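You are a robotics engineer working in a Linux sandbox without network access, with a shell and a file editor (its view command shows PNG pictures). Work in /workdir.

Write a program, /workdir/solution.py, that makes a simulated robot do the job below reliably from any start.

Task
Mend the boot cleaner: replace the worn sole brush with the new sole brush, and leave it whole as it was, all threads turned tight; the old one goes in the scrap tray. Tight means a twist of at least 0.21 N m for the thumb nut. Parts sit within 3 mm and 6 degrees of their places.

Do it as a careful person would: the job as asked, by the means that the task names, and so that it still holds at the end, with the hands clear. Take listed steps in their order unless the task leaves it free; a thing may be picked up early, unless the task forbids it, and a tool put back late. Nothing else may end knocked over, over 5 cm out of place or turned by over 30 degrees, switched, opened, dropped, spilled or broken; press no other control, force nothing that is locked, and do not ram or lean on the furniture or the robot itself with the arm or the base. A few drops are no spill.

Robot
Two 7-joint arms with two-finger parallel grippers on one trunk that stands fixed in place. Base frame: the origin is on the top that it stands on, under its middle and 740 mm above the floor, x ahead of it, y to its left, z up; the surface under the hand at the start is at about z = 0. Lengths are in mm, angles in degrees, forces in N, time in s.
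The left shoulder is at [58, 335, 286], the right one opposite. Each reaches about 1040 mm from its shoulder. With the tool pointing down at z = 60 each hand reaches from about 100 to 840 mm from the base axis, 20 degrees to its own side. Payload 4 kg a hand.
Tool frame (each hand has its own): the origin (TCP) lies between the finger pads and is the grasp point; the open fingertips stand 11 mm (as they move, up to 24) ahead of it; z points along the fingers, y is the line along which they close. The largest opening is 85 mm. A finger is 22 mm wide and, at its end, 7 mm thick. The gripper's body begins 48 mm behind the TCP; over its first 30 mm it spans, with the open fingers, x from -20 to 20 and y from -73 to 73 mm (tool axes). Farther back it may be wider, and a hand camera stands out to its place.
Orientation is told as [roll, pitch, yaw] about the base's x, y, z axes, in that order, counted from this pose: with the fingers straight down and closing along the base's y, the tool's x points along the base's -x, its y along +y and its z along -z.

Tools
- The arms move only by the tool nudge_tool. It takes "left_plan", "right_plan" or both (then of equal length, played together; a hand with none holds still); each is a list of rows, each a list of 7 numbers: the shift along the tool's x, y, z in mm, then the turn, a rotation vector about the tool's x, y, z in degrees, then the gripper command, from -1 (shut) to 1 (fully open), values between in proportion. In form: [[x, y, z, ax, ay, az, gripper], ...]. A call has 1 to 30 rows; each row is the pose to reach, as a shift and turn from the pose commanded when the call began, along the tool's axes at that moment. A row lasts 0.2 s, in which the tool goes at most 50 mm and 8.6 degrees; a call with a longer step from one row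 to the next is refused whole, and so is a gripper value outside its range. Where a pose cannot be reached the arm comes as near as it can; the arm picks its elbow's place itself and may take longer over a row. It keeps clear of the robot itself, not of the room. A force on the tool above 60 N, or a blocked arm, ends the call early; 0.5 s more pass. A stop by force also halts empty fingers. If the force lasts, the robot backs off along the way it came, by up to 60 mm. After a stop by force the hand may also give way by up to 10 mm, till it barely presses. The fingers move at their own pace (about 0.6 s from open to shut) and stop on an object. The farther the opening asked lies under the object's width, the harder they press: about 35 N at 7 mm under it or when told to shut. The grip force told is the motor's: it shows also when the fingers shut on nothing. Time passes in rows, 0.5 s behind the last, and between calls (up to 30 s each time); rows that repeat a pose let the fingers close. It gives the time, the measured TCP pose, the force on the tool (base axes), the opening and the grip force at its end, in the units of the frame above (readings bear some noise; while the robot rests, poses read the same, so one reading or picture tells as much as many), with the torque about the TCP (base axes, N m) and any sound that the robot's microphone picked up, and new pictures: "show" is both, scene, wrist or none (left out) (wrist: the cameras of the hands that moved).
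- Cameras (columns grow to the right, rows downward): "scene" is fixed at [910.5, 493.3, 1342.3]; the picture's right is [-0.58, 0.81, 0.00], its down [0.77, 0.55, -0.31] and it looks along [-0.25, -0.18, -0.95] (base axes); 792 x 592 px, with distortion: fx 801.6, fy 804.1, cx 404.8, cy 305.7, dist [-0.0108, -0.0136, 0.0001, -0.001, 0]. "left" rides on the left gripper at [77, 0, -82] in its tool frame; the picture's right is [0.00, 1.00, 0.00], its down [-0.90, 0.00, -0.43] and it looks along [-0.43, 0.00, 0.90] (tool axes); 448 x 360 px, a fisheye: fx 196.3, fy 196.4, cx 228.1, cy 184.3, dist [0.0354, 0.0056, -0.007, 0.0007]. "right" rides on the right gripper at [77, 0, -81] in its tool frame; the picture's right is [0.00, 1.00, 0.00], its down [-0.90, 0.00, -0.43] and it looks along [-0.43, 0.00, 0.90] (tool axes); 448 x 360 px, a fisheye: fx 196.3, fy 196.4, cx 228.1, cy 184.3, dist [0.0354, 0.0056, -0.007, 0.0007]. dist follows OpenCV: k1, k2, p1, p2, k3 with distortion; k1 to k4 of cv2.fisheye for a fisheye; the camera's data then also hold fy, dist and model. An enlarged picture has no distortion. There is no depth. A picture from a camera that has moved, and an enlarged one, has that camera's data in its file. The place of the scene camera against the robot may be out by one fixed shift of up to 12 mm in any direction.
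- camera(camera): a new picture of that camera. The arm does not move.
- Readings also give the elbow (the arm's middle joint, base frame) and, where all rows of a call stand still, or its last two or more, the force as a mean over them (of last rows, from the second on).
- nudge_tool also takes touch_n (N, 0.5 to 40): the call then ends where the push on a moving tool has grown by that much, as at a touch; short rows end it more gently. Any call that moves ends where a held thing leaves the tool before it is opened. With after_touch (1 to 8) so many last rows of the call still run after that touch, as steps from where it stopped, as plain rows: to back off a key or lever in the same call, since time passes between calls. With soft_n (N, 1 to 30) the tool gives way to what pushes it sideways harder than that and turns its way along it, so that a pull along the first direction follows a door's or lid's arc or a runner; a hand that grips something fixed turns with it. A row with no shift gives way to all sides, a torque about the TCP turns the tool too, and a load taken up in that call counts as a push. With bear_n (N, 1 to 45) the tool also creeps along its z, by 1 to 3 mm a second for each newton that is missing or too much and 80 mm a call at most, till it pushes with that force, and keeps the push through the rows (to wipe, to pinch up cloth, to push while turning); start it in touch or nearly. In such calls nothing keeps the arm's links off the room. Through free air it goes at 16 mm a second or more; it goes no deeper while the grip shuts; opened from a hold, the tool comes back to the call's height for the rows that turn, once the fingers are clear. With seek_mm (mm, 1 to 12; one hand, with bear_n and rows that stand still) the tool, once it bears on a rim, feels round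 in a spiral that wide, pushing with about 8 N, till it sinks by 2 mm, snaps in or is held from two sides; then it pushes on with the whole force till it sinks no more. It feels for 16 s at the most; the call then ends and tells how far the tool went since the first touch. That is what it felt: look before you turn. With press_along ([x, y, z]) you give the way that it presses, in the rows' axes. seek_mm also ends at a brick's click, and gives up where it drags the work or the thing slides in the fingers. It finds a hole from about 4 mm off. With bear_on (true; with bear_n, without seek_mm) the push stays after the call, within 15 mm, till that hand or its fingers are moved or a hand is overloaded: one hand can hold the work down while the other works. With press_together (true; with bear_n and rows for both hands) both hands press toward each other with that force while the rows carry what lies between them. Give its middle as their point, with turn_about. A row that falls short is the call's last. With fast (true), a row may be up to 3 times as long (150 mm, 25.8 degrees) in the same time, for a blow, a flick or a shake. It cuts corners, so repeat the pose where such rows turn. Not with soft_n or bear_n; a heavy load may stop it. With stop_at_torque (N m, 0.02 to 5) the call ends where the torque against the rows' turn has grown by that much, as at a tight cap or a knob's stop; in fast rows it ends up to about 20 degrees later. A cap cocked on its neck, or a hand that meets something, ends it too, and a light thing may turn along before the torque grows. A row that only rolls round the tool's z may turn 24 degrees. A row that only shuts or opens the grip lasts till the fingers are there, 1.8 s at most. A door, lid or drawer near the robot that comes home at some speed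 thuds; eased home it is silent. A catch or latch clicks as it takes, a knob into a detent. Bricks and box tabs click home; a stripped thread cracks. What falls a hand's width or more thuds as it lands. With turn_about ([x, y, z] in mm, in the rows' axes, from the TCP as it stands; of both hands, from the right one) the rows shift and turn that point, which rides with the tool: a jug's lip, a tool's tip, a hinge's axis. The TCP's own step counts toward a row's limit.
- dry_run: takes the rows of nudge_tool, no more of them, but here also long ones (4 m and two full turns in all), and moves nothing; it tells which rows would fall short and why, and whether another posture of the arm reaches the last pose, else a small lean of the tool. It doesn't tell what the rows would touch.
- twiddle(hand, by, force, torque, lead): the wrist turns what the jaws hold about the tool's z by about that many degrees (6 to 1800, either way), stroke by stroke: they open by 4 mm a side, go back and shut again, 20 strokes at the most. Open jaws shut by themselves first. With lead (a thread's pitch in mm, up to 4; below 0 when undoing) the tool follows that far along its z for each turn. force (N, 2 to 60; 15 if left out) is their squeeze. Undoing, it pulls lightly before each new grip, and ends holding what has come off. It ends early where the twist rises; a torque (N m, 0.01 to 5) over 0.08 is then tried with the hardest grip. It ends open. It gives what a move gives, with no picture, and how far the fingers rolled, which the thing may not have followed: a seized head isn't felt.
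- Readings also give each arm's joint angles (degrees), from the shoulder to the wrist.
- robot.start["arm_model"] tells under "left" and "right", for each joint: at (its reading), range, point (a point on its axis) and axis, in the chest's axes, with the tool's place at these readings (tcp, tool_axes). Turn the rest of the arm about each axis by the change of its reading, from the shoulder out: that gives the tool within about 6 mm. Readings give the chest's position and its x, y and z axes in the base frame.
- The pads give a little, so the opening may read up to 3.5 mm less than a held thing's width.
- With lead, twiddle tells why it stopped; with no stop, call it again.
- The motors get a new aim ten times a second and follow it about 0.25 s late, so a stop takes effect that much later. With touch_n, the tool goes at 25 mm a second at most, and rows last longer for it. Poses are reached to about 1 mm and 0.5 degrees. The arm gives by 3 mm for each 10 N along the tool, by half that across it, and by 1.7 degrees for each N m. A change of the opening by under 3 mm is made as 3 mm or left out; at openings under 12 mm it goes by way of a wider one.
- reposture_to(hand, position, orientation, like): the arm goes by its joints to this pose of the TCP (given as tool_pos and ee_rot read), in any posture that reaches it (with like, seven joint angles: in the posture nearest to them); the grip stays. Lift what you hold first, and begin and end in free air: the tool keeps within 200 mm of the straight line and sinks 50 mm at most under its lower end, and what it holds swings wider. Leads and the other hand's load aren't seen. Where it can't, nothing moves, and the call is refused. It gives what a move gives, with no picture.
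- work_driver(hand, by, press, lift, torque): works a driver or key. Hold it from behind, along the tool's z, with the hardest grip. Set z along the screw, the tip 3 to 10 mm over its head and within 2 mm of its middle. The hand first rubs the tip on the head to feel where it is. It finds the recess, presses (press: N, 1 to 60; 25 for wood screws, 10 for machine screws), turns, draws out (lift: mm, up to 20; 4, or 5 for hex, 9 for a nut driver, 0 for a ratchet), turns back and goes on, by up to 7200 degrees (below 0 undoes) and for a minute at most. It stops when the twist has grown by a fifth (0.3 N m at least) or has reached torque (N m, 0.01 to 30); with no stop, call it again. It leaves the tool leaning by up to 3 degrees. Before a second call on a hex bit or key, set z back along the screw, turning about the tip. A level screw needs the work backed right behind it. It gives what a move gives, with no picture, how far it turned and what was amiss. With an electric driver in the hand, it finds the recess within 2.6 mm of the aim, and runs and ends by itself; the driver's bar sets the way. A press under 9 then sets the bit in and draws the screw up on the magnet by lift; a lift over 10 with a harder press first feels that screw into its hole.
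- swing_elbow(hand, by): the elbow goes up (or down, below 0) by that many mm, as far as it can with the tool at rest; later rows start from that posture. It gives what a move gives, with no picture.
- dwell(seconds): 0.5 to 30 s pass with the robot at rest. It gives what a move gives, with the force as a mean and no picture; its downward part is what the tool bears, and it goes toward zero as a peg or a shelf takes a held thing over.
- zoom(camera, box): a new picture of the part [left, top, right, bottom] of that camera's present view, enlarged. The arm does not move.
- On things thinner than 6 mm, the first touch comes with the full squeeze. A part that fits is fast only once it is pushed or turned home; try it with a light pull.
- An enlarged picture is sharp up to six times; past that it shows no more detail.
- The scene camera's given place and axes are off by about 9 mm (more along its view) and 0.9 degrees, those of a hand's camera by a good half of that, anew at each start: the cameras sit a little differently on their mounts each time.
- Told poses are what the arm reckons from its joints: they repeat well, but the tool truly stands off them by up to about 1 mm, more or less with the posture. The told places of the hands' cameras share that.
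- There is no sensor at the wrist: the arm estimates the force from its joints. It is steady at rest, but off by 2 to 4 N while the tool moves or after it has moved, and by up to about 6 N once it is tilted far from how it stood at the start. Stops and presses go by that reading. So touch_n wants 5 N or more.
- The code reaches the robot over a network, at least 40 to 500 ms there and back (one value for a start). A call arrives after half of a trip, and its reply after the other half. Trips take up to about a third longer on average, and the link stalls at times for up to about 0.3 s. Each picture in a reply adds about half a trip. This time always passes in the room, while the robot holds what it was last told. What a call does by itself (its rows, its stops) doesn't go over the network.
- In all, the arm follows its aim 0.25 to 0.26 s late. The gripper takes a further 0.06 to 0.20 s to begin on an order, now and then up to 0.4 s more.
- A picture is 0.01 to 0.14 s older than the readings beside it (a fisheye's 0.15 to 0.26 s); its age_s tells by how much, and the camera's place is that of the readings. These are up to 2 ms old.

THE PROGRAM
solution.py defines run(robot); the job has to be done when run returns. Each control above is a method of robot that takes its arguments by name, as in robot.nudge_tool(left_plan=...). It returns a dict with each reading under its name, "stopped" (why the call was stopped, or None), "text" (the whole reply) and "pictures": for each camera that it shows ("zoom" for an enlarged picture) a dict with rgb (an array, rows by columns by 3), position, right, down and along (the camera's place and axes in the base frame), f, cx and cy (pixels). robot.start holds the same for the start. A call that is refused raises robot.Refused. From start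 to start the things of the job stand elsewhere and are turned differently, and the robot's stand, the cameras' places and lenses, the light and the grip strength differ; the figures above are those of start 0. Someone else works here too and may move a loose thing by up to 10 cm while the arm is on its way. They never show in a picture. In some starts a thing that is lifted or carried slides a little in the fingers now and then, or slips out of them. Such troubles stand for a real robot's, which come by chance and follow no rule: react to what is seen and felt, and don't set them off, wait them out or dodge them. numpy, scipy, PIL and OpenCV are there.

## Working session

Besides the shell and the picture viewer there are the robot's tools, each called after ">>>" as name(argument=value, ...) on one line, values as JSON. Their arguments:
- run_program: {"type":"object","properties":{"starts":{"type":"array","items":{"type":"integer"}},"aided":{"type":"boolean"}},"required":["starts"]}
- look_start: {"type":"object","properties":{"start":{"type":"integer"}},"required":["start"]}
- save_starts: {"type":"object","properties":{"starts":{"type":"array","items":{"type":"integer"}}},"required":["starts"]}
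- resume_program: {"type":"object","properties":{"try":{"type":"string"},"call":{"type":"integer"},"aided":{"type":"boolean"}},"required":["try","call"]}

Start 0 reads:
time: 0.0
left_tool_pos: [430.2, 593.4, 312.2]
left_ee_rot: [0.0, 0.0, 0.0]
left_ft_force: [-0.1, 0.0, -0.1]
left_torque: [0.0, 0.0, 0.0]
left_opening: 85.3
left_grip_force: 0.0
left_joint angles: [-20.4, 20.7, 22.4, 81.2, -7.8, 79.7, -137.1]
left_elbow: [199.0, 388.1, 678.9]
right_tool_pos: [459.8, 0.5, 362.8]
right_ee_rot: [0.0, 0.0, 0.0]
right_ft_force: [-0.2, 0.0, -0.1]
right_torque: [-0.01, -0.02, -0.01]
right_opening: 85.3
right_grip_force: 0.1
right_joint angles: [36.7, 29.3, -5.4, 57.3, 2.7, 93.4, 138.8]
right_elbow: [227.9, -212.1, 653.1]
chest position: [0.0, -0.1, 285.8]
chest axes: [[1.0, -0.0002, 0.0], [0.0002, 1.0, 0.0], [0.0, 0.0, 1.0]]
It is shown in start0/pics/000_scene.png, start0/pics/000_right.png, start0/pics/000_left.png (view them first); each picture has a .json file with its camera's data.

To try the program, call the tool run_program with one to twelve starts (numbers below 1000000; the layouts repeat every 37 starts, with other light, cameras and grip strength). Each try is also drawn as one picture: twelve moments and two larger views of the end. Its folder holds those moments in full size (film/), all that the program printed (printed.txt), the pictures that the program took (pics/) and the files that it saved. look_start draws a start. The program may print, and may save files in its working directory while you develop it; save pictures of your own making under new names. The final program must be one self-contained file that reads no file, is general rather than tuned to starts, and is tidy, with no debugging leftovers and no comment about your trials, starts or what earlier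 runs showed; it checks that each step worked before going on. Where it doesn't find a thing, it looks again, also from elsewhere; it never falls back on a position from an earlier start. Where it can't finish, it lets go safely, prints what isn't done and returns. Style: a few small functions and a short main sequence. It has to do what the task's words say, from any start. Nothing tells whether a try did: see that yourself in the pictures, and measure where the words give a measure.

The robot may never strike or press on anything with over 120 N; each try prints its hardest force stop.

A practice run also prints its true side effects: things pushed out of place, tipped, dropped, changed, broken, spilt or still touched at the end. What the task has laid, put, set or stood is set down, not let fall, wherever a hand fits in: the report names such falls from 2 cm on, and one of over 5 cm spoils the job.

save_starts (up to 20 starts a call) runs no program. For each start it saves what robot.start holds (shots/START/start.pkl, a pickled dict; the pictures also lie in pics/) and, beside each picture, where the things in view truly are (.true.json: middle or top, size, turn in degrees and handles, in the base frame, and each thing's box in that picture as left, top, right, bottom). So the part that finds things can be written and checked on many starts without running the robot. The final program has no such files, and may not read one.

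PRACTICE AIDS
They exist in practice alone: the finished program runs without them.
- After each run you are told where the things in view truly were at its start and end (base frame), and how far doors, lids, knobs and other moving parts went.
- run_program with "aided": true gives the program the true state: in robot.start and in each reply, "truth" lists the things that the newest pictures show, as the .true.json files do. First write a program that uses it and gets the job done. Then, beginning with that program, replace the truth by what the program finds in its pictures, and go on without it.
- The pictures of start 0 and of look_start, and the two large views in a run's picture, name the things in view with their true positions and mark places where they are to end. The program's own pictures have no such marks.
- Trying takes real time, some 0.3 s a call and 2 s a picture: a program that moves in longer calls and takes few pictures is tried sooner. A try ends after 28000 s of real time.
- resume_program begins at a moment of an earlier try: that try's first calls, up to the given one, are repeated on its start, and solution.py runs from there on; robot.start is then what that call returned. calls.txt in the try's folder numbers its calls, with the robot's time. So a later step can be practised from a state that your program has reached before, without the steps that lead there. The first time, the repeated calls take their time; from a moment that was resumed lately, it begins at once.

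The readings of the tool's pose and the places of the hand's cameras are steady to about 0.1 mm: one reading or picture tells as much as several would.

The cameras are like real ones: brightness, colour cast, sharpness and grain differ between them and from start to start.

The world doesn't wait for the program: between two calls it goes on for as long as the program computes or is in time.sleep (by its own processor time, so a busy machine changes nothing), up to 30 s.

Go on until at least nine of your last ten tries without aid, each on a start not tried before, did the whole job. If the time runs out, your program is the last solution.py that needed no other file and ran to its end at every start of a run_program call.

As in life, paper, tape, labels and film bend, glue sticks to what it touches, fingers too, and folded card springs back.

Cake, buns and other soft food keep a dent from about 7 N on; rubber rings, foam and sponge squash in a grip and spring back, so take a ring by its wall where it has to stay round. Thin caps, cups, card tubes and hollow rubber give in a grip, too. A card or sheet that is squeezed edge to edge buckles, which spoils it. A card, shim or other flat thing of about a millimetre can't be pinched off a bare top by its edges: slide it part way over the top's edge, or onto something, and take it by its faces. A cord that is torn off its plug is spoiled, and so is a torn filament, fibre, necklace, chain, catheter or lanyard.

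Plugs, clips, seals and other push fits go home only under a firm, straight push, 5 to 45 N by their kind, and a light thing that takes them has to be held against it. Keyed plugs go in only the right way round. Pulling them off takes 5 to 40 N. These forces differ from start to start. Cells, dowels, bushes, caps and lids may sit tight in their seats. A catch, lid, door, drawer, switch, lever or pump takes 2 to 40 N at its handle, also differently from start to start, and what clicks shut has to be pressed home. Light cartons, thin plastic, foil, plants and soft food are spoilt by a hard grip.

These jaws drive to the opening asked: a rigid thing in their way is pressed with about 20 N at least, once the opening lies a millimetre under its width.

```bash
cd /workdir; ls -laR . | head -50; cat start0/pics/*.json
```

```text
.:
total 16
drwxr-xr-x  4 agent agent 4096 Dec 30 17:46 .
drwxr-xr-x 22 root  root  4096 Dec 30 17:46 ..
drwxr-xr-x  2 agent agent 4096 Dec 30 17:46 pics
drwxr-xr-x  3 agent agent 4096 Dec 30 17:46 start0

./pics:
total 8
drwxr-xr-x 2 agent agent 4096 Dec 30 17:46 .
drwxr-xr-x 4 agent agent 4096 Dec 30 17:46 ..

./start0:
total 12
drwxr-xr-x 3 agent agent 4096 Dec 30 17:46 .
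drwxr-xr-x 4 agent agent 4096 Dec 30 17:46 ..
drwxr-xr-x 2 agent agent 4096 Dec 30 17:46 pics

./start0/pics:
total 1096
drwxr-xr-x 2 agent agent   4096 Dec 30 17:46 .
drwxr-xr-x 3 agent agent   4096 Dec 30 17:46 ..
-rw-r--r-- 1 agent agent    269 Jan  1  1970 000_left.json
-rw-r--r-- 1 agent agent 222432 Jan  1  1970 000_left.png
-rw-r--r-- 1 agent agent    268 Jan  1  1970 000_right.json
-rw-r--r-- 1 agent agent 259560 Jan  1  1970 000_right.png
-rw-r--r-- 1 agent agent    275 Jan  1  1970 000_scene.json
-rw-r--r-- 1 agent agent 610458 Jan  1  1970 000_scene.png
{"position": [354.1, 592.6, 393.7], "right": [0.0013, 1.0, -0.0006], "down": [0.9028, -0.0009, 0.4301], "along": [0.4301, -0.0012, -0.9028], "f": 196.3, "cx": 228.1, "cy": 184.3, "fy": 196.4, "dist": [0.0354, 0.0056, -0.007, 0.0007], "model": "fisheye", "age_s": 0.195}{"position": [382.9, -0.2, 444.5], "right": [0.0008, 1.0, -0.0006], "down": [0.9023, -0.0005, 0.4311], "along": [0.4311, -0.0008, -0.9023], "f": 196.3, "cx": 228.1, "cy": 184.3, "fy": 196.4, "dist": [0.0354, 0.0056, -0.007, 0.0007], "model": "fisheye", "age_s": 0.245}{"position": [910.5, 493.3, 1342.3], "right": [-0.5804, 0.8143, 0.0], "down": [0.7735, 0.5513, -0.3127], "along": [-0.2546, -0.1815, -0.9499], "f": 801.6, "cx": 404.8, "cy": 305.7, "fy": 804.1, "dist": [-0.0108, -0.0136, 0.0001, -0.001, 0], "model": "radial", "age_s": 0.042}
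```

View /workdir/start0/pics/000_scene.png

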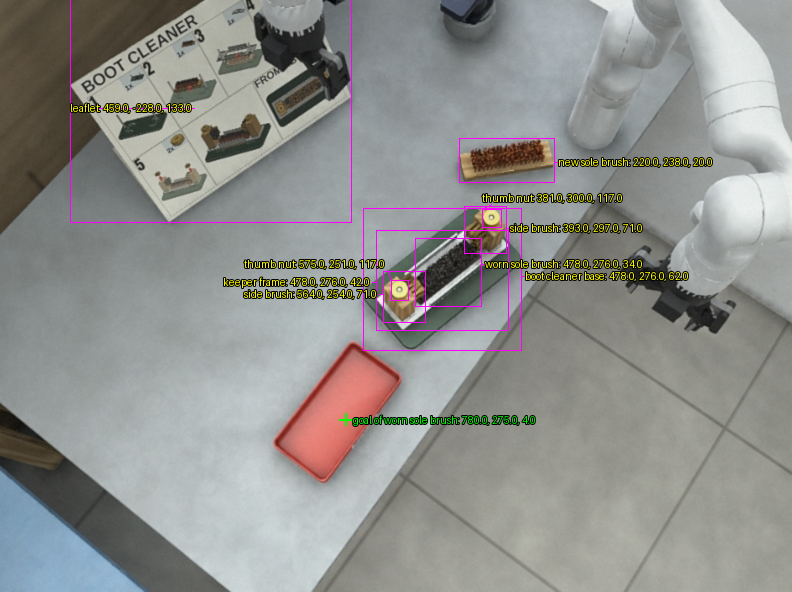

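View /workdir/start0/pics/000_right.png

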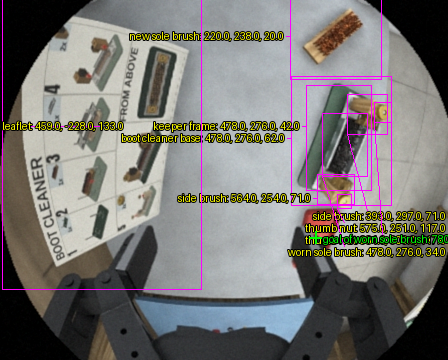

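View /workdir/start0/pics/000_left.png

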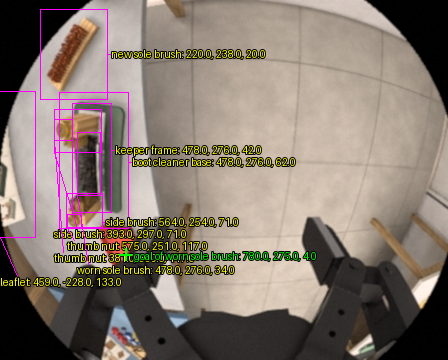

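>>> save_starts(starts=[0,1,2,3,4,5,6,7,8,9,10,11,12,13,14,15,16,17,18,19])

```text
shots/0: start.pkl, pics/000_scene.true.json, pics/000_right.true.json, pics/000_left.true.json
shots/1: start.pkl, pics/000_scene.true.json, pics/000_right.true.json, pics/000_left.true.json
shots/2: start.pkl, pics/000_scene.true.json, pics/000_right.true.json, pics/000_left.true.json
shots/3: start.pkl, pics/000_scene.true.json, pics/000_right.true.json, pics/000_left.true.json
shots/4: start.pkl, pics/000_scene.true.json, pics/000_right.true.json, pics/000_left.true.json
shots/5: start.pkl, pics/000_scene.true.json, pics/000_right.true.json, pics/000_left.true.json
shots/6: start.pkl, pics/000_scene.true.json, pics/000_right.true.json, pics/000_left.true.json
shots/7: start.pkl, pics/000_scene.true.json, pics/000_right.true.json, pics/000_left.true.json
shots/8: start.pkl, pics/000_scene.true.json, pics/000_right.true.json, pics/000_left.true.json
shots/9: start.pkl, pics/000_scene.true.json, pics/000_right.true.json, pics/000_left.true.json
shots/10: start.pkl, pics/000_scene.true.json, pics/000_right.true.json, pics/000_left.true.json
shots/11: start.pkl, pics/000_scene.true.json, pics/000_right.true.json, pics/000_left.true.json
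shots/12: start.pkl, pics/000_scene.true.json, pics/000_right.true.json, pics/000_left.true.json
shots/13: start.pkl, pics/000_scene.true.json, pics/000_right.true.json, pics/000_left.true.json
shots/14: start.pkl, pics/000_scene.true.json, pics/000_right.true.json, pics/000_left.true.json
shots/15: start.pkl, pics/000_scene.true.json, pics/000_right.true.json, pics/000_left.true.json
shots/16: start.pkl, pics/000_scene.true.json, pics/000_right.true.json, pics/000_left.true.json
shots/17: start.pkl, pics/000_scene.true.json, pics/000_right.true.json, pics/000_left.true.json
shots/18: start.pkl, pics/000_scene.true.json, pics/000_right.true.json, pics/000_left.true.json
shots/19: start.pkl, pics/000_scene.true.json, pics/000_right.true.json, pics/000_left.true.json
```

```bash
cd /workdir; cat > solution.py <<'EOF'
import numpy as np, pickle
from PIL import Image
def run(robot):
    s = robot.start
    for k,v in s.items():
        if k!='pictures': print(k, v)
    for k,v in s['pictures'].items():
        print(k, {a:b for a,b in v.items() if a!='rgb'})
    for box in ([70,0,360,225],[80,60,220,165],[160,0,300,105],[130,115,270,220],[230,40,370,145],[350,195,550,355],[440,115,570,205],[360,255,460,335],[450,195,530,265]):
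        r = robot.zoom(camera='scene', box=box)
        print(r['text'])
        print({a:(b if a!='rgb' else b.shape) for a,b in r['pictures']['zoom'].items()})
    r = robot.zoom(camera='right', box=[20,0,200,270])
    print({a:(b if a!='rgb' else b.shape) for a,b in r['pictures']['zoom'].items()})
EOF
nproc; free -g; python3 -c "import cv2, scipy, numpy; print(cv2.__version__, scipy.__version__, numpy.__version__)"; pip list 2>/dev/null | head -50
```

```text
2
               total        used        free      shared  buff/cache   available
Mem:               3           0           3           0           0           3
Swap:              0           0           0
4.12.0 1.16.1 2.3.5
```

>>> run_program(starts=[0], aided=true)

```text
start 0: the program ran to its end; ended at 4 s after 10 calls; force stops 0; side effects: none; picture: runs/002_start0/film.png
truly, at the start (base frame, mm): boot cleaner base middle [478.0, 276.0, 62.0], turned 166.0 degrees; keeper frame middle [478.0, 276.0, 42.0], turned 166.0 degrees; new sole brush middle [220.0, 238.0, 20.0], turned 136.0 degrees; side brush middle [564.0, 254.0, 71.0], turned 166.0 degrees; side brush middle [393.0, 297.0, 71.0], turned -14.0 degrees; thumb nut middle [575.0, 251.0, 117.0], turned 166.0 degrees; thumb nut middle [381.0, 300.0, 117.0], turned 166.0 degrees; worn sole brush middle [478.0, 276.0, 34.0], turned 166.0 degrees; scrap top [780.0, 275.0, 4.0], turned 180.0 degrees; leaflet middle [459.0, -228.0, 133.0], turned 165.0 degrees
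truly, at the end (base frame, mm): boot cleaner base middle [478.0, 276.0, 62.0], turned 166.0 degrees; keeper frame middle [478.0, 276.0, 42.0], turned 166.0 degrees; new sole brush middle [220.0, 238.0, 20.0], turned 136.0 degrees; side brush middle [564.0, 254.0, 71.0], turned 166.0 degrees; side brush middle [393.0, 297.0, 71.0], turned -14.0 degrees; thumb nut middle [575.0, 251.0, 117.0], turned 166.0 degrees; thumb nut middle [381.0, 300.0, 117.0], turned 166.0 degrees; worn sole brush middle [478.0, 276.0, 34.0], turned 166.0 degrees; scrap top [780.0, 275.0, 4.0], turned 180.0 degrees; leaflet middle [459.0, -228.0, 133.0], turned 165.0 degrees
99]), 'f': 4473.2, 'cx': 1819.9, 'cy': 1370.7, 'age_s': 0.022, 'rgb': (588, 792, 3)}
5.57 times; it has an f, cx and cy of its own
{'position': array([ 910.5,  493.3, 1342.3]), 'right': array([-0.5804,  0.8143,  0.    ]), 'down': array([ 0.7735,  0.5513, -0.3127]), 'along': array([-0.2546, -0.1815, -0.9499]), 'f': 4466.0, 'cx': 1371.2, 'cy': 1702.8, 'age_s': 0.047, 'rgb': (588, 792, 3)}
5.60 times; it has an f, cx and cy of its own
{'position': array([ 910.5,  493.3, 1342.3]), 'right': array([-0.5804,  0.8143,  0.    ]), 'down': array([ 0.7735,  0.5513, -0.3127]), 'along': array([-0.2546, -0.1815, -0.9499]), 'f': 4487.5, 'cx': 1543.3, 'cy': 1066.0, 'age_s': 0.042, 'rgb': (588, 792, 3)}
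5.59 times; it has an f, cx and cy of its own
{'position': array([ 910.5,  493.3, 1342.3]), 'right': array([-0.5804,  0.8143,  0.    ]), 'down': array([ 0.7735,  0.5513, -0.3127]), 'along': array([-0.2546, -0.1815, -0.9499]), 'f': 4483.9, 'cx': 982.6, 'cy': 1483.9, 'age_s': 0.024, 'rgb': (588, 792, 3)}
3.68 times; it has an f, cx and cy of its own
{'position': array([ 910.5,  493.3, 1342.3]), 'right': array([-0.5804,  0.8143,  0.    ]), 'down': array([ 0.7735,  0.5513, -0.3127]), 'along': array([-0.2546, -0.1815, -0.9499]), 'f': 2951.5, 'cx': 229.1, 'cy': 406.5, 'age_s': 0.022, 'rgb': (588, 792, 3)}
6.08 times; it has an f, cx and cy of its own
{'position': array([ 910.5,  493.3, 1342.3]), 'right': array([-0.5804,  0.8143,  0.    ]), 'down': array([ 0.7735,  0.5513, -0.3127]), 'along': array([-0.2546, -0.1815, -0.9499]), 'f': 4870.6, 'cx': -214.1, 'cy': 1177.4, 'age_s': 0.034, 'rgb': (588, 792, 3)}
7.36 times; it has an f, cx and cy of its own
{'position': array([ 910.5,  493.3, 1342.3]), 'right': array([-0.5804,  0.8143,  0.    ]), 'down': array([ 0.7735,  0.5513, -0.3127]), 'along': array([-0.2546, -0.1815, -0.9499]), 'f': 5899.9, 'cx': 357.6, 'cy': 372.3, 'age_s': 0.047, 'rgb': (588, 792, 3)}
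8.41 times; it has an f, cx and cy of its own
{'position': array([ 910.5,  493.3, 1342.3]), 'right': array([-0.5804,  0.8143,  0.    ]), 'down': array([ 0.7735,  0.5513, -0.3127]), 'along': array([-0.2546, -0.1815, -0.9499]), 'f': 6744.8, 'cx': -321.5, 'cy': 929.1, 'age_s': 0.028, 'rgb': (588, 792, 3)}
{'position': array([ 3.828e+02, -1.000e-01,  4.445e+02]), 'right': array([ 7.e-04,  1.e+00, -5.e-04]), 'down': array([ 9.024e-01, -4.000e-04,  4.309e-01]), 'along': array([ 4.309e-01, -7.000e-04, -9.024e-01]), 'f': 154.7, 'cx': 331.6, 'cy': 331.6, 'age_s': 0.233, 'rgb': (448, 448, 3)}
```

```bash
cd /workdir; ls -R runs/002_start0 | head -60; head -c 6000 runs/002_start0/printed.txt; cat shots/0/pics/000_scene.true.json
```

```text
runs/002_start0:
calls.txt
film
film.png
pics
printed.txt
solution.py

runs/002_start0/film:
00_0s.png
01_0s.png
02_0s.png
03_0s.png
04_0s.png
05_0s.png
06_4s.png
07_4s.png
08_4s.png
09_4s.png
10_4s.png
11_4s.png

runs/002_start0/pics:
000_left.json
000_left.png
000_right.json
000_right.png
000_scene.json
000_scene.png
001_zoom.json
001_zoom.png
002_zoom.json
002_zoom.png
003_zoom.json
003_zoom.png
004_zoom.json
004_zoom.png
005_zoom.json
005_zoom.png
006_zoom.json
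006_zoom.png
007_zoom.json
007_zoom.png
008_zoom.json
008_zoom.png
009_zoom.json
009_zoom.png
010_zoom.json
010_zoom.png
stopped None
text time: 0.0
left_tool_pos: [430.2, 593.4, 312.2]
left_ee_rot: [0.0, 0.0, 0.0]
left_ft_force: [-0.1, 0.0, -0.1]
left_torque: [0.0, 0.0, 0.0]
left_opening: 85.3
left_grip_force: 0.0
left_joint angles: [-20.4, 20.7, 22.4, 81.2, -7.8, 79.7, -137.1]
left_elbow: [199.0, 388.1, 678.9]
right_tool_pos: [459.8, 0.5, 362.8]
right_ee_rot: [0.0, 0.0, 0.0]
right_ft_force: [-0.2, 0.0, -0.1]
right_torque: [-0.01, -0.02, -0.01]
right_opening: 85.3
right_grip_force: 0.1
right_joint angles: [36.7, 29.3, -5.4, 57.3, 2.7, 93.4, 138.8]
right_elbow: [227.9, -212.1, 653.1]
chest position: [0.0, -0.1, 285.8]
chest axes: [[1.0, -0.0002, 0.0], [0.0002, 1.0, 0.0], [0.0, 0.0, 1.0]]
time 0.0
left_tool_pos [430.2, 593.4, 312.2]
left_ee_rot [0.0, 0.0, 0.0]
left_ft_force [-0.1, 0.0, -0.1]
left_torque [0.0, 0.0, 0.0]
left_opening 85.3
left_grip_force 0.0
left_joint angles [-20.4, 20.7, 22.4, 81.2, -7.8, 79.7, -137.1]
left_elbow [199.0, 388.1, 678.9]
right_tool_pos [459.8, 0.5, 362.8]
right_ee_rot [0.0, 0.0, 0.0]
right_ft_force [-0.2, 0.0, -0.1]
right_torque [-0.01, -0.02, -0.01]
right_opening 85.3
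right_grip_force 0.1
right_joint angles [36.7, 29.3, -5.4, 57.3, 2.7, 93.4, 138.8]
right_elbow [227.9, -212.1, 653.1]
chest position [0.0, -0.1, 285.8]
chest axes [[1.0, -0.0002, 0.0], [0.0002, 1.0, 0.0], [0.0, 0.0, 1.0]]
truth [{'name': 'boot cleaner base', 'centre': [478.0, 276.0, 62.0], 'size': [270.0, 140.0, 123.0], 'yaw': 166.0, 'tilt': 0, 'foot_top_z': [0.0, 123.0]}, {'name': 'keeper frame', 'centre': [478.0, 276.0, 42.0], 'size': [244.0, 72.0, 24.0], 'yaw': 166.0, 'tilt': 0, 'foot_top_z': [30.0, 54.0]}, {'name': 'new sole brush', 'centre': [220.0, 238.0, 20.0], 'size': [170.0, 50.0, 40.0], 'yaw': 136.0, 'tilt': 0, 'foot_top_z': [0.0, 40.0]}, {'name': 'side brush', 'centre': [564.0, 254.0, 71.0], 'size': [54.0, 50.0, 75.0], 'yaw': 166.0, 'tilt': 0, 'foot_top_z': [34.0, 109.0]}, {'name': 'side brush', 'centre': [393.0, 297.0, 71.0], 'size': [54.0, 50.0, 75.0], 'yaw': -14.0, 'tilt': 0, 'foot_top_z': [34.0, 109.0]}, {'name': 'thumb nut', 'centre': [575.0, 251.0, 117.0], 'size': [30.0, 30.0, 16.0], 'yaw': 166.0, 'tilt': 0, 'foot_top_z': [109.0, 125.0]}, {'name': 'thumb nut', 'centre': [381.0, 300.0, 117.0], 'size': [30.0, 30.0, 16.0], 'yaw': 166.0, 'tilt': 0, 'foot_top_z': [109.0, 125.0]}, {'name': 'worn sole brush', 'centre': [478.0, 276.0, 34.0], 'size': [170.0, 50.0, 40.0], 'yaw': 166.0, 'tilt': 0, 'foot_top_z': [14.0, 54.0]}, {'name': 'scrap', 'top': [780.0, 275.0, 4.0], 'size': [214.0, 104.0], 'yaw': 180.0}, {'name': 'leaflet', 'centre': [459.0, -228.0, 133.0], 'size': [420.0, 193.0, 265.0], 'yaw': 165.0, 'tilt': 0, 'foot_top_z': [0.0, 265.0]}]
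arm_model {'left': {'at': [-20.39, 20.66, 22.38, 81.15, -7.82, 79.74, -137.12], 'range': [[-175.0, 175.0], [-126.0, 126.0], [-175.0, 175.0], [2.0, 145.0], [-175.0, 175.0], [-117.0, 117.0], [-175.0, 175.0]], 'point': [[60.0, 330.0, -128.3], [58.1, 335.0, 0.0], [125.5, 366.9, 196.9], [199.2, 388.0, 392.9], [353.7, 522.8, 354.8], [430.2, 593.6, 335.9], [430.3, 593.5, 168.5]], 'axis': [[0.0, 0.0, -1.0], [-0.3484, 0.9373, 0.0], [0.3307, 0.1229, 0.9357], [-0.6561, 0.7426, 0.1343], [0.7212, 0.6694, -0.1785], [-0.6803, 0.733, 0.0004], [-0.0005, 0.0001, -1.0]], 'slides': [False, False, False, False, False, False, False], 'tcp': [430.2, 593.5, 26.4], 'tool_axes': [[-1.0, 0.0003, 0.0005], [0.0003, 1.0, 0.0001], [-0.0005, 0.0001, -1.0]]}, 'right': {'at': [36.68, 29.34, -5.41, 57.3, 2.66, 93.43, 138.75], 'range': [[-175.0, 175.0], [-126.0, 126.0], [-175.0, 175.0], [2.0, 145.0], [-175.0, 175.0], [-117.0, 117.0], [-175.0, 175.0]], 'point': [[60.0, -330.0, -128.3], [63.2, -334.3, 0.0], [149.7, -277.9, 183.4], [228.1, -211.5, 367.1], [380.4, -69.6, 380.0], [459.8, 0.3, 386.4], [459.7, 0.4, 219.0]], 'axis': [[0.0, 0.0, 1.0], [-0.5973, 0.802, 0.0], [-0.3929, -0.2927, -0.8718], [-0.6606, 0.7493, 0.0462], [-0.7506, -0.658, -0.0605], [-0.6592, 0.752, -0.0001], [-0.0006, -0.0003, 1.0]], 'slides': [False, False, False, False, False, False, False], 'tcp': [459.8, 0.5, 76.9], 'tool_axes': [[-1.0, 0.0001, -0.0006], [0.0001, 1.0, 0.0003], [0.0006, 0.0003, -1.0]]}}
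scene {'position': array([ 910.5,  493.3, 1342.3]), 'right': array([-0.5804,  0.8143,  0.    ]), 'down': array([ 0.7735,  0.5513, -0.3127]), 'along': array([-0.2546, -0.1815, -0.9499]), 'f': 801.6, 'cx': 404.8, 'cy': 305.7, 'fy': 804.1, 'dist': array([-0.0108, -0.0136,  0.0001, -0.001 ,  0.    ]), 'model': 'radial', 'age_s': 0.042}
right {'position': array([ 3.829e+02, -2.000e-01,  4.445e+02]), 'right': array([ 8.e-04,  1.e+00, -6.e-04]), 'down': array([ 9.023e-01, -5.000e-04,  4.311e-01]), 'along': array([ 4.311e-01, -8.000e-04, -9.023e-01]), 'f': 196.3, 'cx': 228.1, 'cy': 184.3, 'fy': 196.4, 'dist': array([ 0.0354,  0.0056, -0.007 ,  0.0007]), 'model': 'fisheye', 'age_s': 0.245}
left {'position': array([354.1, 592.6, 393.7]), 'right': array([ 1.3e-03,  1.0e+00, -6.0e-04]), 'down': array([ 9.028e-01, -9.000e-04,  4.301e-01]), 'along': array([ 0.4301, -0.0012, -0.9028]), 'f': 196.3, 'cx': 228.1, 'cy': 184.3, 'fy': 196.4, 'dist': array([ 0.0354,  0.0056, -0.007 ,  0.0007]), 'model': 'fisheye', 'age_s': 0.195}
2.61 times; it has an f, cx and cy of its own
{'position': array([ 910.5,  493.3, 1342.3]), 'right': array([-0.5804,  0.8143,  0.    ]), 'down': array([ 0.7735,  0.5513, -0.3127]), 'along': array([-0.2546, -0.1815, -0.9499]), 'f': 2088.3, 'cx': 891.8, 'cy': 797.0, 'age_s': 0.027, 'rgb': (588, 792, 3)}
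5.58 times; it has an f, cx and cy of its own
{'position': array([ 910.5,  493.3, 1342.3]), 'right': array([-0.5804,  0.8143,  0.    ]), 'down': array([ 0.7735,  0.5513, -0.3127]), 'along': array([-0.2546, -0.1815, -0.9499]), 'f': 4473.2, 'cx': 1819.9, 'cy': 1370.7, 'age_s': 0.022, 'rgb': (588, 792, 3)}
5.57 times; it has an f, cx and cy of its own
{'position': array([ 910.5,  493.3, 1342.3]), 'right': array([-0.5804,  0.8143,  0.    ]), 'down': array([ 0.7735,  0.5513, -0.3127]), 'along': array([-0.2546, -0.1815, -0.9499]), 'f': 4{"time_s": 0.0, "things": [{"name": "boot cleaner base", "centre": [478.0, 276.0, 62.0], "size": [270.0, 140.0, 123.0], "yaw": 166.0, "tilt": 0, "foot_top_z": [0.0, 123.0], "box": [363, 208, 521, 350]}, {"name": "keeper frame", "centre": [478.0, 276.0, 42.0], "size": [244.0, 72.0, 24.0], "yaw": 166.0, "tilt": 0, "foot_top_z": [30.0, 54.0], "box": [376, 230, 508, 330]}, {"name": "new sole brush", "centre": [220.0, 238.0, 20.0], "size": [170.0, 50.0, 40.0], "yaw": 136.0, "tilt": 0, "foot_top_z": [0.0, 40.0], "box": [459, 138, 554, 182]}, {"name": "side brush", "centre": [564.0, 254.0, 71.0], "size": [54.0, 50.0, 75.0], "yaw": 166.0, "tilt": 0, "foot_top_z": [34.0, 109.0], "box": [383, 271, 425, 322]}, {"name": "side brush", "centre": [393.0, 297.0, 71.0], "size": [54.0, 50.0, 75.0], "yaw": -14.0, "tilt": 0, "foot_top_z": [34.0, 109.0], "box": [464, 206, 506, 253]}, {"name": "thumb nut", "centre": [575.0, 251.0, 117.0], "size": [30.0, 30.0, 16.0], "yaw": 166.0, "tilt": 0, "foot_top_z": [109.0, 125.0], "box": [391, 280, 408, 300]}, {"name": "thumb nut", "centre": [381.0, 300.0, 117.0], "size": [30.0, 30.0, 16.0], "yaw": 166.0, "tilt": 0, "foot_top_z": [109.0, 125.0], "box": [482, 209, 501, 227]}, {"name": "worn sole brush", "centre": [478.0, 276.0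, 34.0], "size": [170.0, 50.0, 40.0], "yaw": 166.0, "tilt": 0, "foot_top_z": [14.0, 54.0], "box": [415, 238, 481, 306]}, {"name": "scrap", "top": [780.0, 275.0, 4.0], "size": [214.0, 104.0], "yaw": 180.0}, {"name": "leaflet", "centre": [459.0, -228.0, 133.0], "size": [420.0, 193.0, 265.0], "yaw": 165.0, "tilt": 0, "foot_top_z": [0.0, 265.0], "box": [70, -4, 351, 222]}]}
```

View /workdir/runs/002_start0/pics/001_zoom.png

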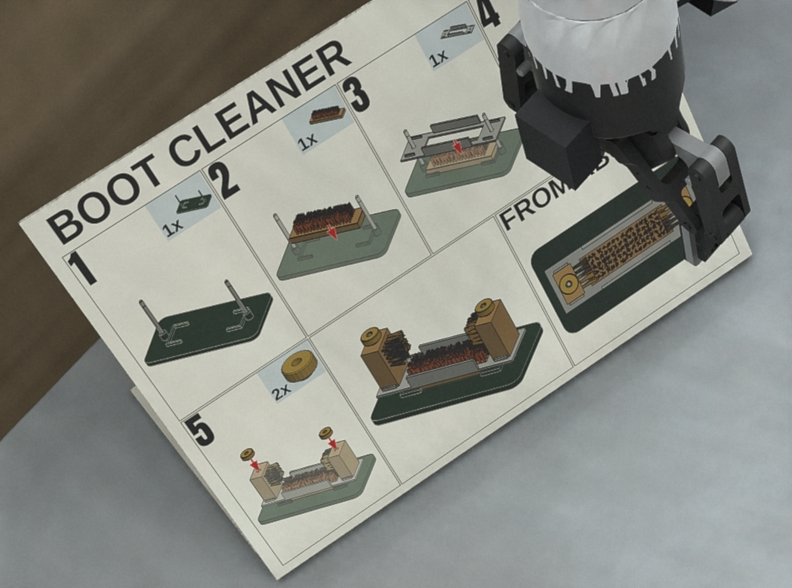

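View /workdir/runs/002_start0/pics/006_zoom.png

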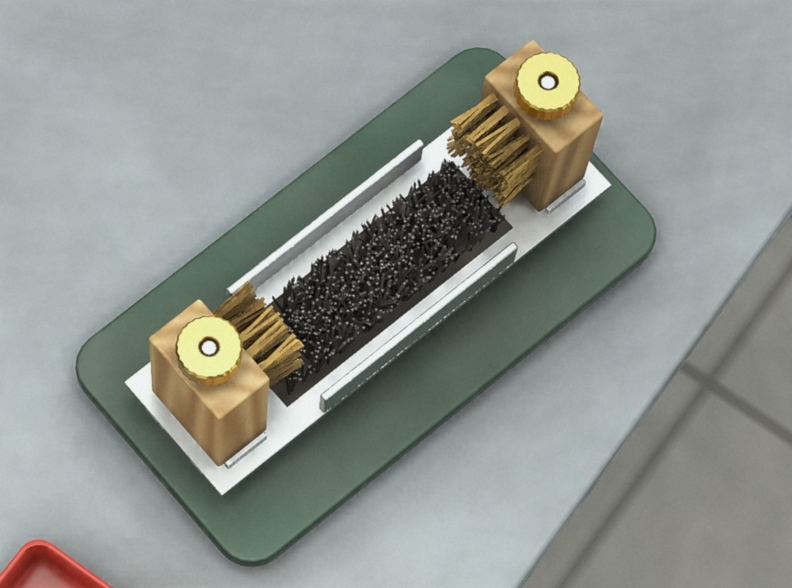

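View /workdir/runs/002_start0/pics/007_zoom.png

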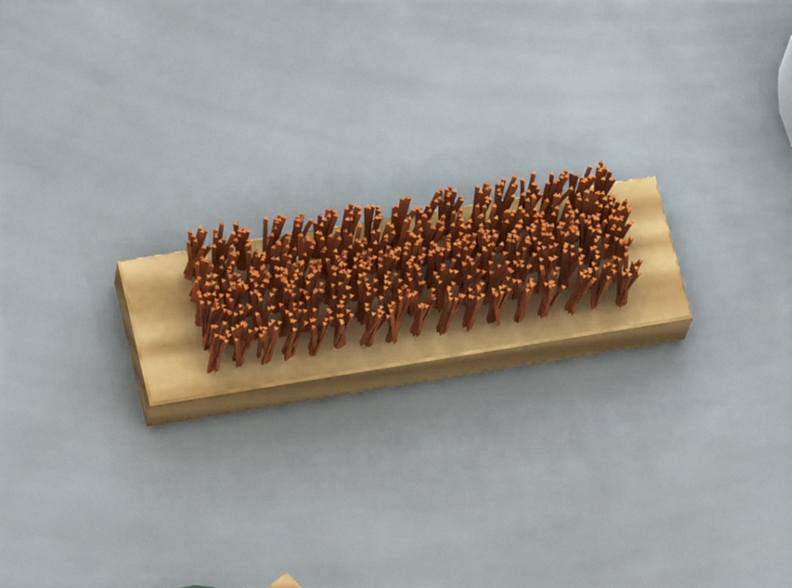

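View /workdir/runs/002_start0/pics/004_zoom.png

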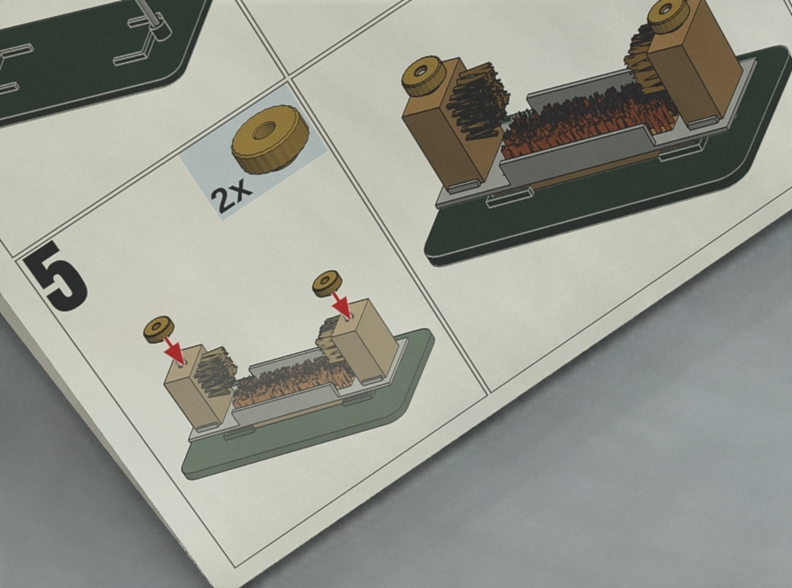

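View /workdir/runs/002_start0/pics/003_zoom.png

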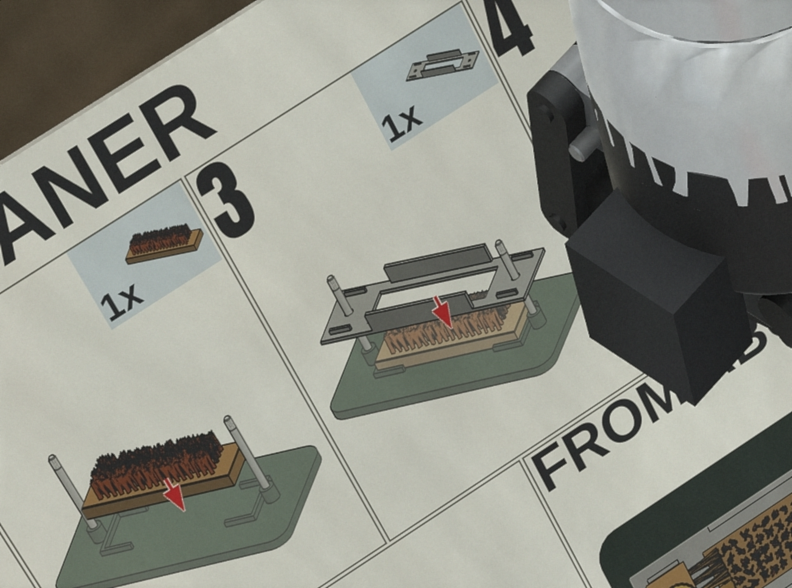

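```bash
cd /workdir; cat > /tmp/a.py <<'EOF'
import pickle, json, numpy as np, cv2
np.set_printoptions(precision=1, suppress=True, linewidth=200)
ims=[]
for i in range(20):
    s=pickle.load(open(f'shots/{i}/start.pkl','rb'))
    t=json.load(open(f'shots/{i}/pics/000_scene.true.json'))['things']
    c=s['pictures']['scene']
    print(i,'L',s['left_tool_pos'],'R',s['right_tool_pos'],'chest',s['chest position'],'cam',c['position'],c['f'],c['rgb'].shape)
    for o in t:
        if o['name'] in('side brush','thumb nut','keeper frame','worn sole brush') and i>2: continue
        print('    ',o['name'],o.get('centre',o.get('top')),o['size'],o['yaw'])
    im=cv2.resize(c['rgb'][:,:,::-1],(528,395),interpolation=cv2.INTER_AREA).copy()
    cv2.putText(im,str(i),(5,25),0,1,(0,255,255),2)
    ims.append(im)
for k in range(0,20,9):
    a=ims[k:k+9]
    while len(a)<9: a.append(np.zeros_like(ims[0]))
    cv2.imwrite(f'/tmp/m{k}.png',np.vstack([np.hstack(a[j:j+3]) for j in (0,3,6)]))
EOF
python3 /tmp/a.py
```

```text
0 L [430.2, 593.4, 312.2] R [459.8, 0.5, 362.8] chest [0.0, -0.1, 285.8] cam [ 910.5  493.3 1342.3] 801.6 (592, 792, 3)
     boot cleaner base [478.0, 276.0, 62.0] [270.0, 140.0, 123.0] 166.0
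     keeper frame [478.0, 276.0, 42.0] [244.0, 72.0, 24.0] 166.0
     new sole brush [220.0, 238.0, 20.0] [170.0, 50.0, 40.0] 136.0
     side brush [564.0, 254.0, 71.0] [54.0, 50.0, 75.0] 166.0
     side brush [393.0, 297.0, 71.0] [54.0, 50.0, 75.0] -14.0
     thumb nut [575.0, 251.0, 117.0] [30.0, 30.0, 16.0] 166.0
     thumb nut [381.0, 300.0, 117.0] [30.0, 30.0, 16.0] 166.0
     worn sole brush [478.0, 276.0, 34.0] [170.0, 50.0, 40.0] 166.0
     scrap [780.0, 275.0, 4.0] [214.0, 104.0] 180.0
     leaflet [459.0, -228.0, 133.0] [420.0, 193.0, 265.0] 165.0
1 L [435.5, 149.4, 330.4] R [405.2, -219.3, 378.8] chest [-0.0, 0.1, 285.9] cam [ 385.3  -18.2 1085.3] 688.5 (592, 792, 3)
     boot cleaner base [209.0, -38.0, 62.0] [270.0, 140.0, 123.0] 95.0
     keeper frame [209.0, -38.0, 42.0] [244.0, 72.0, 24.0] 95.0
     new sole brush [216.0, 288.0, 20.0] [170.0, 50.0, 40.0] -20.0
     side brush [217.0, -125.0, 71.0] [54.0, 50.0, 75.0] 95.0
     side brush [201.0, 50.0, 71.0] [54.0, 50.0, 75.0] -85.0
     thumb nut [218.0, -137.0, 117.0] [30.0, 30.0, 16.0] 95.0
     thumb nut [200.0, 62.0, 117.0] [30.0, 30.0, 16.0] 95.0
     worn sole brush [209.0, -38.0, 34.0] [170.0, 50.0, 40.0] 95.0
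     scrap [275.0, -380.0, 4.0] [214.0, 104.0] 90.0
     scrap tray [275.0, -380.0, 15.0] [220.0, 110.0, 30.0] 90.0
2 L [363.7, 281.6, 375.8] R [372.8, -49.1, 326.7] chest [0.2, 0.1, 285.8] cam [ 616.   294.7 1093. ] 480.2 (592, 792, 3)
     boot cleaner base [544.0, 64.0, 62.0] [270.0, 140.0, 123.0] -150.0
     keeper frame [544.0, 64.0, 42.0] [244.0, 72.0, 24.0] -150.0
     new sole brush [278.0, 220.0, 20.0] [170.0, 50.0, 40.0] 176.0
     side brush [620.0, 108.0, 71.0] [54.0, 50.0, 75.0] -150.0
     side brush [467.0, 20.0, 71.0] [54.0, 50.0, 75.0] 30.0
     thumb nut [631.0, 114.0, 117.0] [30.0, 30.0, 16.0] -150.0
     thumb nut [457.0, 14.0, 117.0] [30.0, 30.0, 16.0] -150.0
     worn sole brush [544.0, 64.0, 34.0] [170.0, 50.0, 40.0] -150.0
     scrap [780.0, 275.0, 4.0] [214.0, 104.0] 180.0
     leaflet [350.0, -246.0, 133.0] [420.0, 193.0, 265.0] 166.0
3 L [329.2, 320.4, 379.6] R [375.8, 13.2, 283.4] chest [-0.1, 0.1, 285.7] cam [ 759.   270.9 1064.2] 515.3 (592, 792, 3)
     boot cleaner base [481.0, 171.0, 62.0] [270.0, 140.0, 123.0] -135.0
     new sole brush [236.0, 179.0, 20.0] [170.0, 50.0, 40.0] 113.0
     scrap [780.0, 275.0, 4.0] [214.0, 104.0] 180.0
     leaflet [413.0, -180.0, 133.0] [420.0, 193.0, 265.0] 163.0
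4 L [326.0, 187.7, 387.8] R [448.7, -102.2, 313.8] chest [0.0, 0.0, 285.7] cam [ 387.2  -22.6 1074.8] 724.4 (592, 792, 3)
     boot cleaner base [209.0, 5.0, 62.0] [270.0, 140.0, 123.0] 59.0
     new sole brush [242.0, 315.0, 20.0] [170.0, 50.0, 40.0] 64.0
     scrap [275.0, -280.0, 4.0] [214.0, 104.0] 90.0
     scrap tray [275.0, -280.0, 15.0] [220.0, 110.0, 30.0] 90.0
5 L [447.4, 439.1, 318.8] R [374.7, -34.3, 355.5] chest [0.0, -0.2, 285.9] cam [ 856.1  268.9 1050.2] 571.9 (592, 792, 3)
     boot cleaner base [447.0, 126.0, 62.0] [270.0, 140.0, 123.0] -152.0
     new sole brush [210.0, 260.0, 20.0] [170.0, 50.0, 40.0] 123.0
     scrap [780.0, 275.0, 4.0] [214.0, 104.0] 180.0
     leaflet [440.0, -264.0, 133.0] [420.0, 193.0, 265.0] 167.0
6 L [441.1, 458.8, 345.3] R [371.7, 58.1, 283.5] chest [-0.2, -0.1, 285.9] cam [959.3 644.  817.5] 699.8 (592, 792, 3)
     boot cleaner base [460.0, 181.0, 62.0] [270.0, 140.0, 123.0] 143.0
     new sole brush [202.0, 206.0, 20.0] [170.0, 50.0, 40.0] -93.0
     scrap [780.0, 275.0, 4.0] [214.0, 104.0] 180.0
     leaflet [445.0, -200.0, 133.0] [420.0, 193.0, 265.0] -175.0
7 L [341.8, 307.2, 370.1] R [372.2, -53.3, 317.3] chest [0.0, -0.0, 285.8] cam [1113.8  653.8  689.9] 617.8 (592, 792, 3)
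     boot cleaner base [487.0, 78.0, 62.0] [270.0, 140.0, 123.0] -175.0
     new sole brush [182.0, 249.0, 20.0] [170.0, 50.0, 40.0] -101.0
     scrap [780.0, 275.0, 4.0] [214.0, 104.0] 180.0
     leaflet [491.0, -186.0, 133.0] [420.0, 193.0, 265.0] -174.0
8 L [459.7, -17.4, 409.1] R [404.7, -420.7, 304.5] chest [-0.1, 0.0, 285.9] cam [ 286.3 -581.8 1033.3] 632.4 (592, 792, 3)
     boot cleaner base [232.0, -233.0, 62.0] [270.0, 140.0, 123.0] 93.0
     new sole brush [242.0, 28.0, 20.0] [170.0, 50.0, 40.0] 60.0
     scrap [225.0, -530.0, 4.0] [214.0, 104.0] 90.0
     scrap tray [225.0, -530.0, 15.0] [220.0, 110.0, 30.0] 90.0
9 L [334.9, 171.8, 408.1] R [366.2, -85.5, 329.1] chest [0.1, -0.1, 285.7] cam [ 582.   -29.7 1047.2] 555.5 (592, 792, 3)
     boot cleaner base [210.0, 40.0, 62.0] [270.0, 140.0, 123.0] 22.0
     new sole brush [326.0, 284.0, 20.0] [170.0, 50.0, 40.0] -134.0
     scrap [375.0, -280.0, 4.0] [214.0, 104.0] 90.0
     scrap tray [375.0, -280.0, 15.0] [220.0, 110.0, 30.0] 90.0
10 L [345.0, 150.9, 403.9] R [365.5, -88.2, 342.5] chest [-0.1, -0.1, 285.7] cam [ 515.3  113.5 1132.1] 514.5 (592, 792, 3)
     boot cleaner base [248.0, 6.0, 62.0] [270.0, 140.0, 123.0] 28.0
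     new sole brush [295.0, 397.0, 20.0] [170.0, 50.0, 40.0] 84.0
     scrap [375.0, -380.0, 4.0] [214.0, 104.0] 90.0
     scrap tray [375.0, -380.0, 15.0] [220.0, 110.0, 30.0] 90.0
11 L [389.9, 500.8, 396.2] R [374.9, 30.4, 325.2] chest [0.0, 0.1, 285.7] cam [1038.3  708.   651.5] 649.3 (592, 792, 3)
     boot cleaner base [493.0, 246.0, 62.0] [270.0, 140.0, 123.0] -174.0
     new sole brush [163.0, 114.0, 20.0] [170.0, 50.0, 40.0] -111.0
     scrap [780.0, 275.0, 4.0] [214.0, 104.0] 180.0
     leaflet [463.0, -218.0, 133.0] [420.0, 193.0, 265.0] -169.0
12 L [419.9, 485.2, 339.1] R [373.6, -41.0, 332.1] chest [-0.0, 0.1, 285.8] cam [ 541.   435.7 1057.7] 631.7 (592, 792, 3)
     boot cleaner base [483.0, 137.0, 62.0] [270.0, 140.0, 123.0] -175.0
     new sole brush [266.0, 281.0, 20.0] [170.0, 50.0, 40.0] -73.0
     scrap [780.0, 275.0, 4.0] [214.0, 104.0] 180.0
     leaflet [567.0, -209.0, 133.0] [420.0, 193.0, 265.0] -175.0
13 L [339.8, 161.3, 408.7] R [411.5, -205.1, 389.6] chest [-0.2, -0.0, 285.8] cam [ 463.5 -136.2 1018.8] 587.7 (592, 792, 3)
     boot cleaner base [202.0, -31.0, 62.0] [270.0, 140.0, 123.0] 81.0
     new sole brush [253.0, 225.0, 20.0] [170.0, 50.0, 40.0] 102.0
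     scrap [225.0, -330.0, 4.0] [214.0, 104.0] 90.0
     scrap tray [225.0, -330.0, 15.0] [220.0, 110.0, 30.0] 90.0
14 L [368.5, 74.8, 358.4] R [453.8, -300.0, 344.0] chest [-0.1, 0.0, 285.9] cam [ 679.1 -455.1 1104.2] 573.8 (592, 792, 3)
     boot cleaner base [542.0, -106.0, 62.0] [270.0, 140.0, 123.0] -19.0
     new sole brush [913.0, -217.0, 20.0] [170.0, 50.0, 40.0] 88.0
     scrap [399.0, -296.0, 4.0] [214.0, 104.0] -1.0
     leaflet [429.0, 191.0, 133.0] [420.0, 193.0, 265.0] -7.0
     scrap tray [399.0, -296.0, 15.0] [220.0, 110.0, 30.0] -1.0
15 L [479.8, 403.9, 313.4] R [373.7, -48.6, 338.0] chest [0.1, -0.0, 285.6] cam [ 275.9  291.1 1062.5] 594.2 (592, 792, 3)
     boot cleaner base [462.0, 97.0, 62.0] [270.0, 140.0, 123.0] 156.0
     new sole brush [265.0, 297.0, 20.0] [170.0, 50.0, 40.0] -157.0
     scrap [780.0, 275.0, 4.0] [214.0, 104.0] 180.0
     leaflet [513.0, -203.0, 133.0] [420.0, 193.0, 265.0] -168.0
     scrap tray [780.0, 275.0, 15.0] [220.0, 110.0, 30.0] 180.0
16 L [439.4, 320.1, 320.1] R [374.0, -42.4, 329.9] chest [-0.1, 0.2, 285.7] cam [ 384.3  316.2 1106.6] 624.5 (592, 792, 3)
     boot cleaner base [546.0, 73.0, 62.0] [270.0, 140.0, 123.0] -163.0
     new sole brush [279.0, 309.0, 20.0] [170.0, 50.0, 40.0] 131.0
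     scrap [600.0, 283.0, 4.0] [214.0, 104.0] -3.0
     scrap tray [600.0, 283.0, 15.0] [220.0, 110.0, 30.0] -3.0
     leaflet [581.0, -262.0, 133.0] [420.0, 193.0, 265.0] 179.0
17 L [459.4, -12.6, 374.0] R [352.6, -455.9, 373.2] chest [-0.1, -0.0, 285.9] cam [ 321.9 -179.4 1112.2] 553.1 (592, 792, 3)
     boot cleaner base [283.0, -252.0, 62.0] [270.0, 140.0, 123.0] 93.0
     new sole brush [257.0, 79.0, 20.0] [170.0, 50.0, 40.0] -31.0
     scrap [325.0, -530.0, 4.0] [214.0, 104.0] 90.0
     scrap tray [325.0, -530.0, 15.0] [220.0, 110.0, 30.0] 90.0
18 L [414.1, 199.9, 345.1] R [442.1, -126.0, 326.7] chest [0.1, -0.0, 285.8] cam [ 421.3 -211.1 1051.3] 567.2 (592, 792, 3)
     boot cleaner base [204.0, 8.0, 62.0] [270.0, 140.0, 123.0] 84.0
     new sole brush [249.0, 213.0, 20.0] [170.0, 50.0, 40.0] 176.0
     scrap [225.0, -330.0, 4.0] [214.0, 104.0] 90.0
     scrap tray [225.0, -330.0, 15.0] [220.0, 110.0, 30.0] 90.0
19 L [431.5, 158.1, 323.7] R [427.5, -169.0, 371.1] chest [0.1, -0.1, 285.9] cam [ 565.4 -162.   995.5] 542.3 (592, 792, 3)
     boot cleaner base [246.0, 10.0, 62.0] [270.0, 140.0, 123.0] 27.0
     new sole brush [259.0, 220.0, 20.0] [170.0, 50.0, 40.0] 147.0
     scrap [325.0, -330.0, 4.0] [214.0, 104.0] 90.0
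     scrap tray [325.0, -330.0, 15.0] [220.0, 110.0, 30.0] 90.0
```

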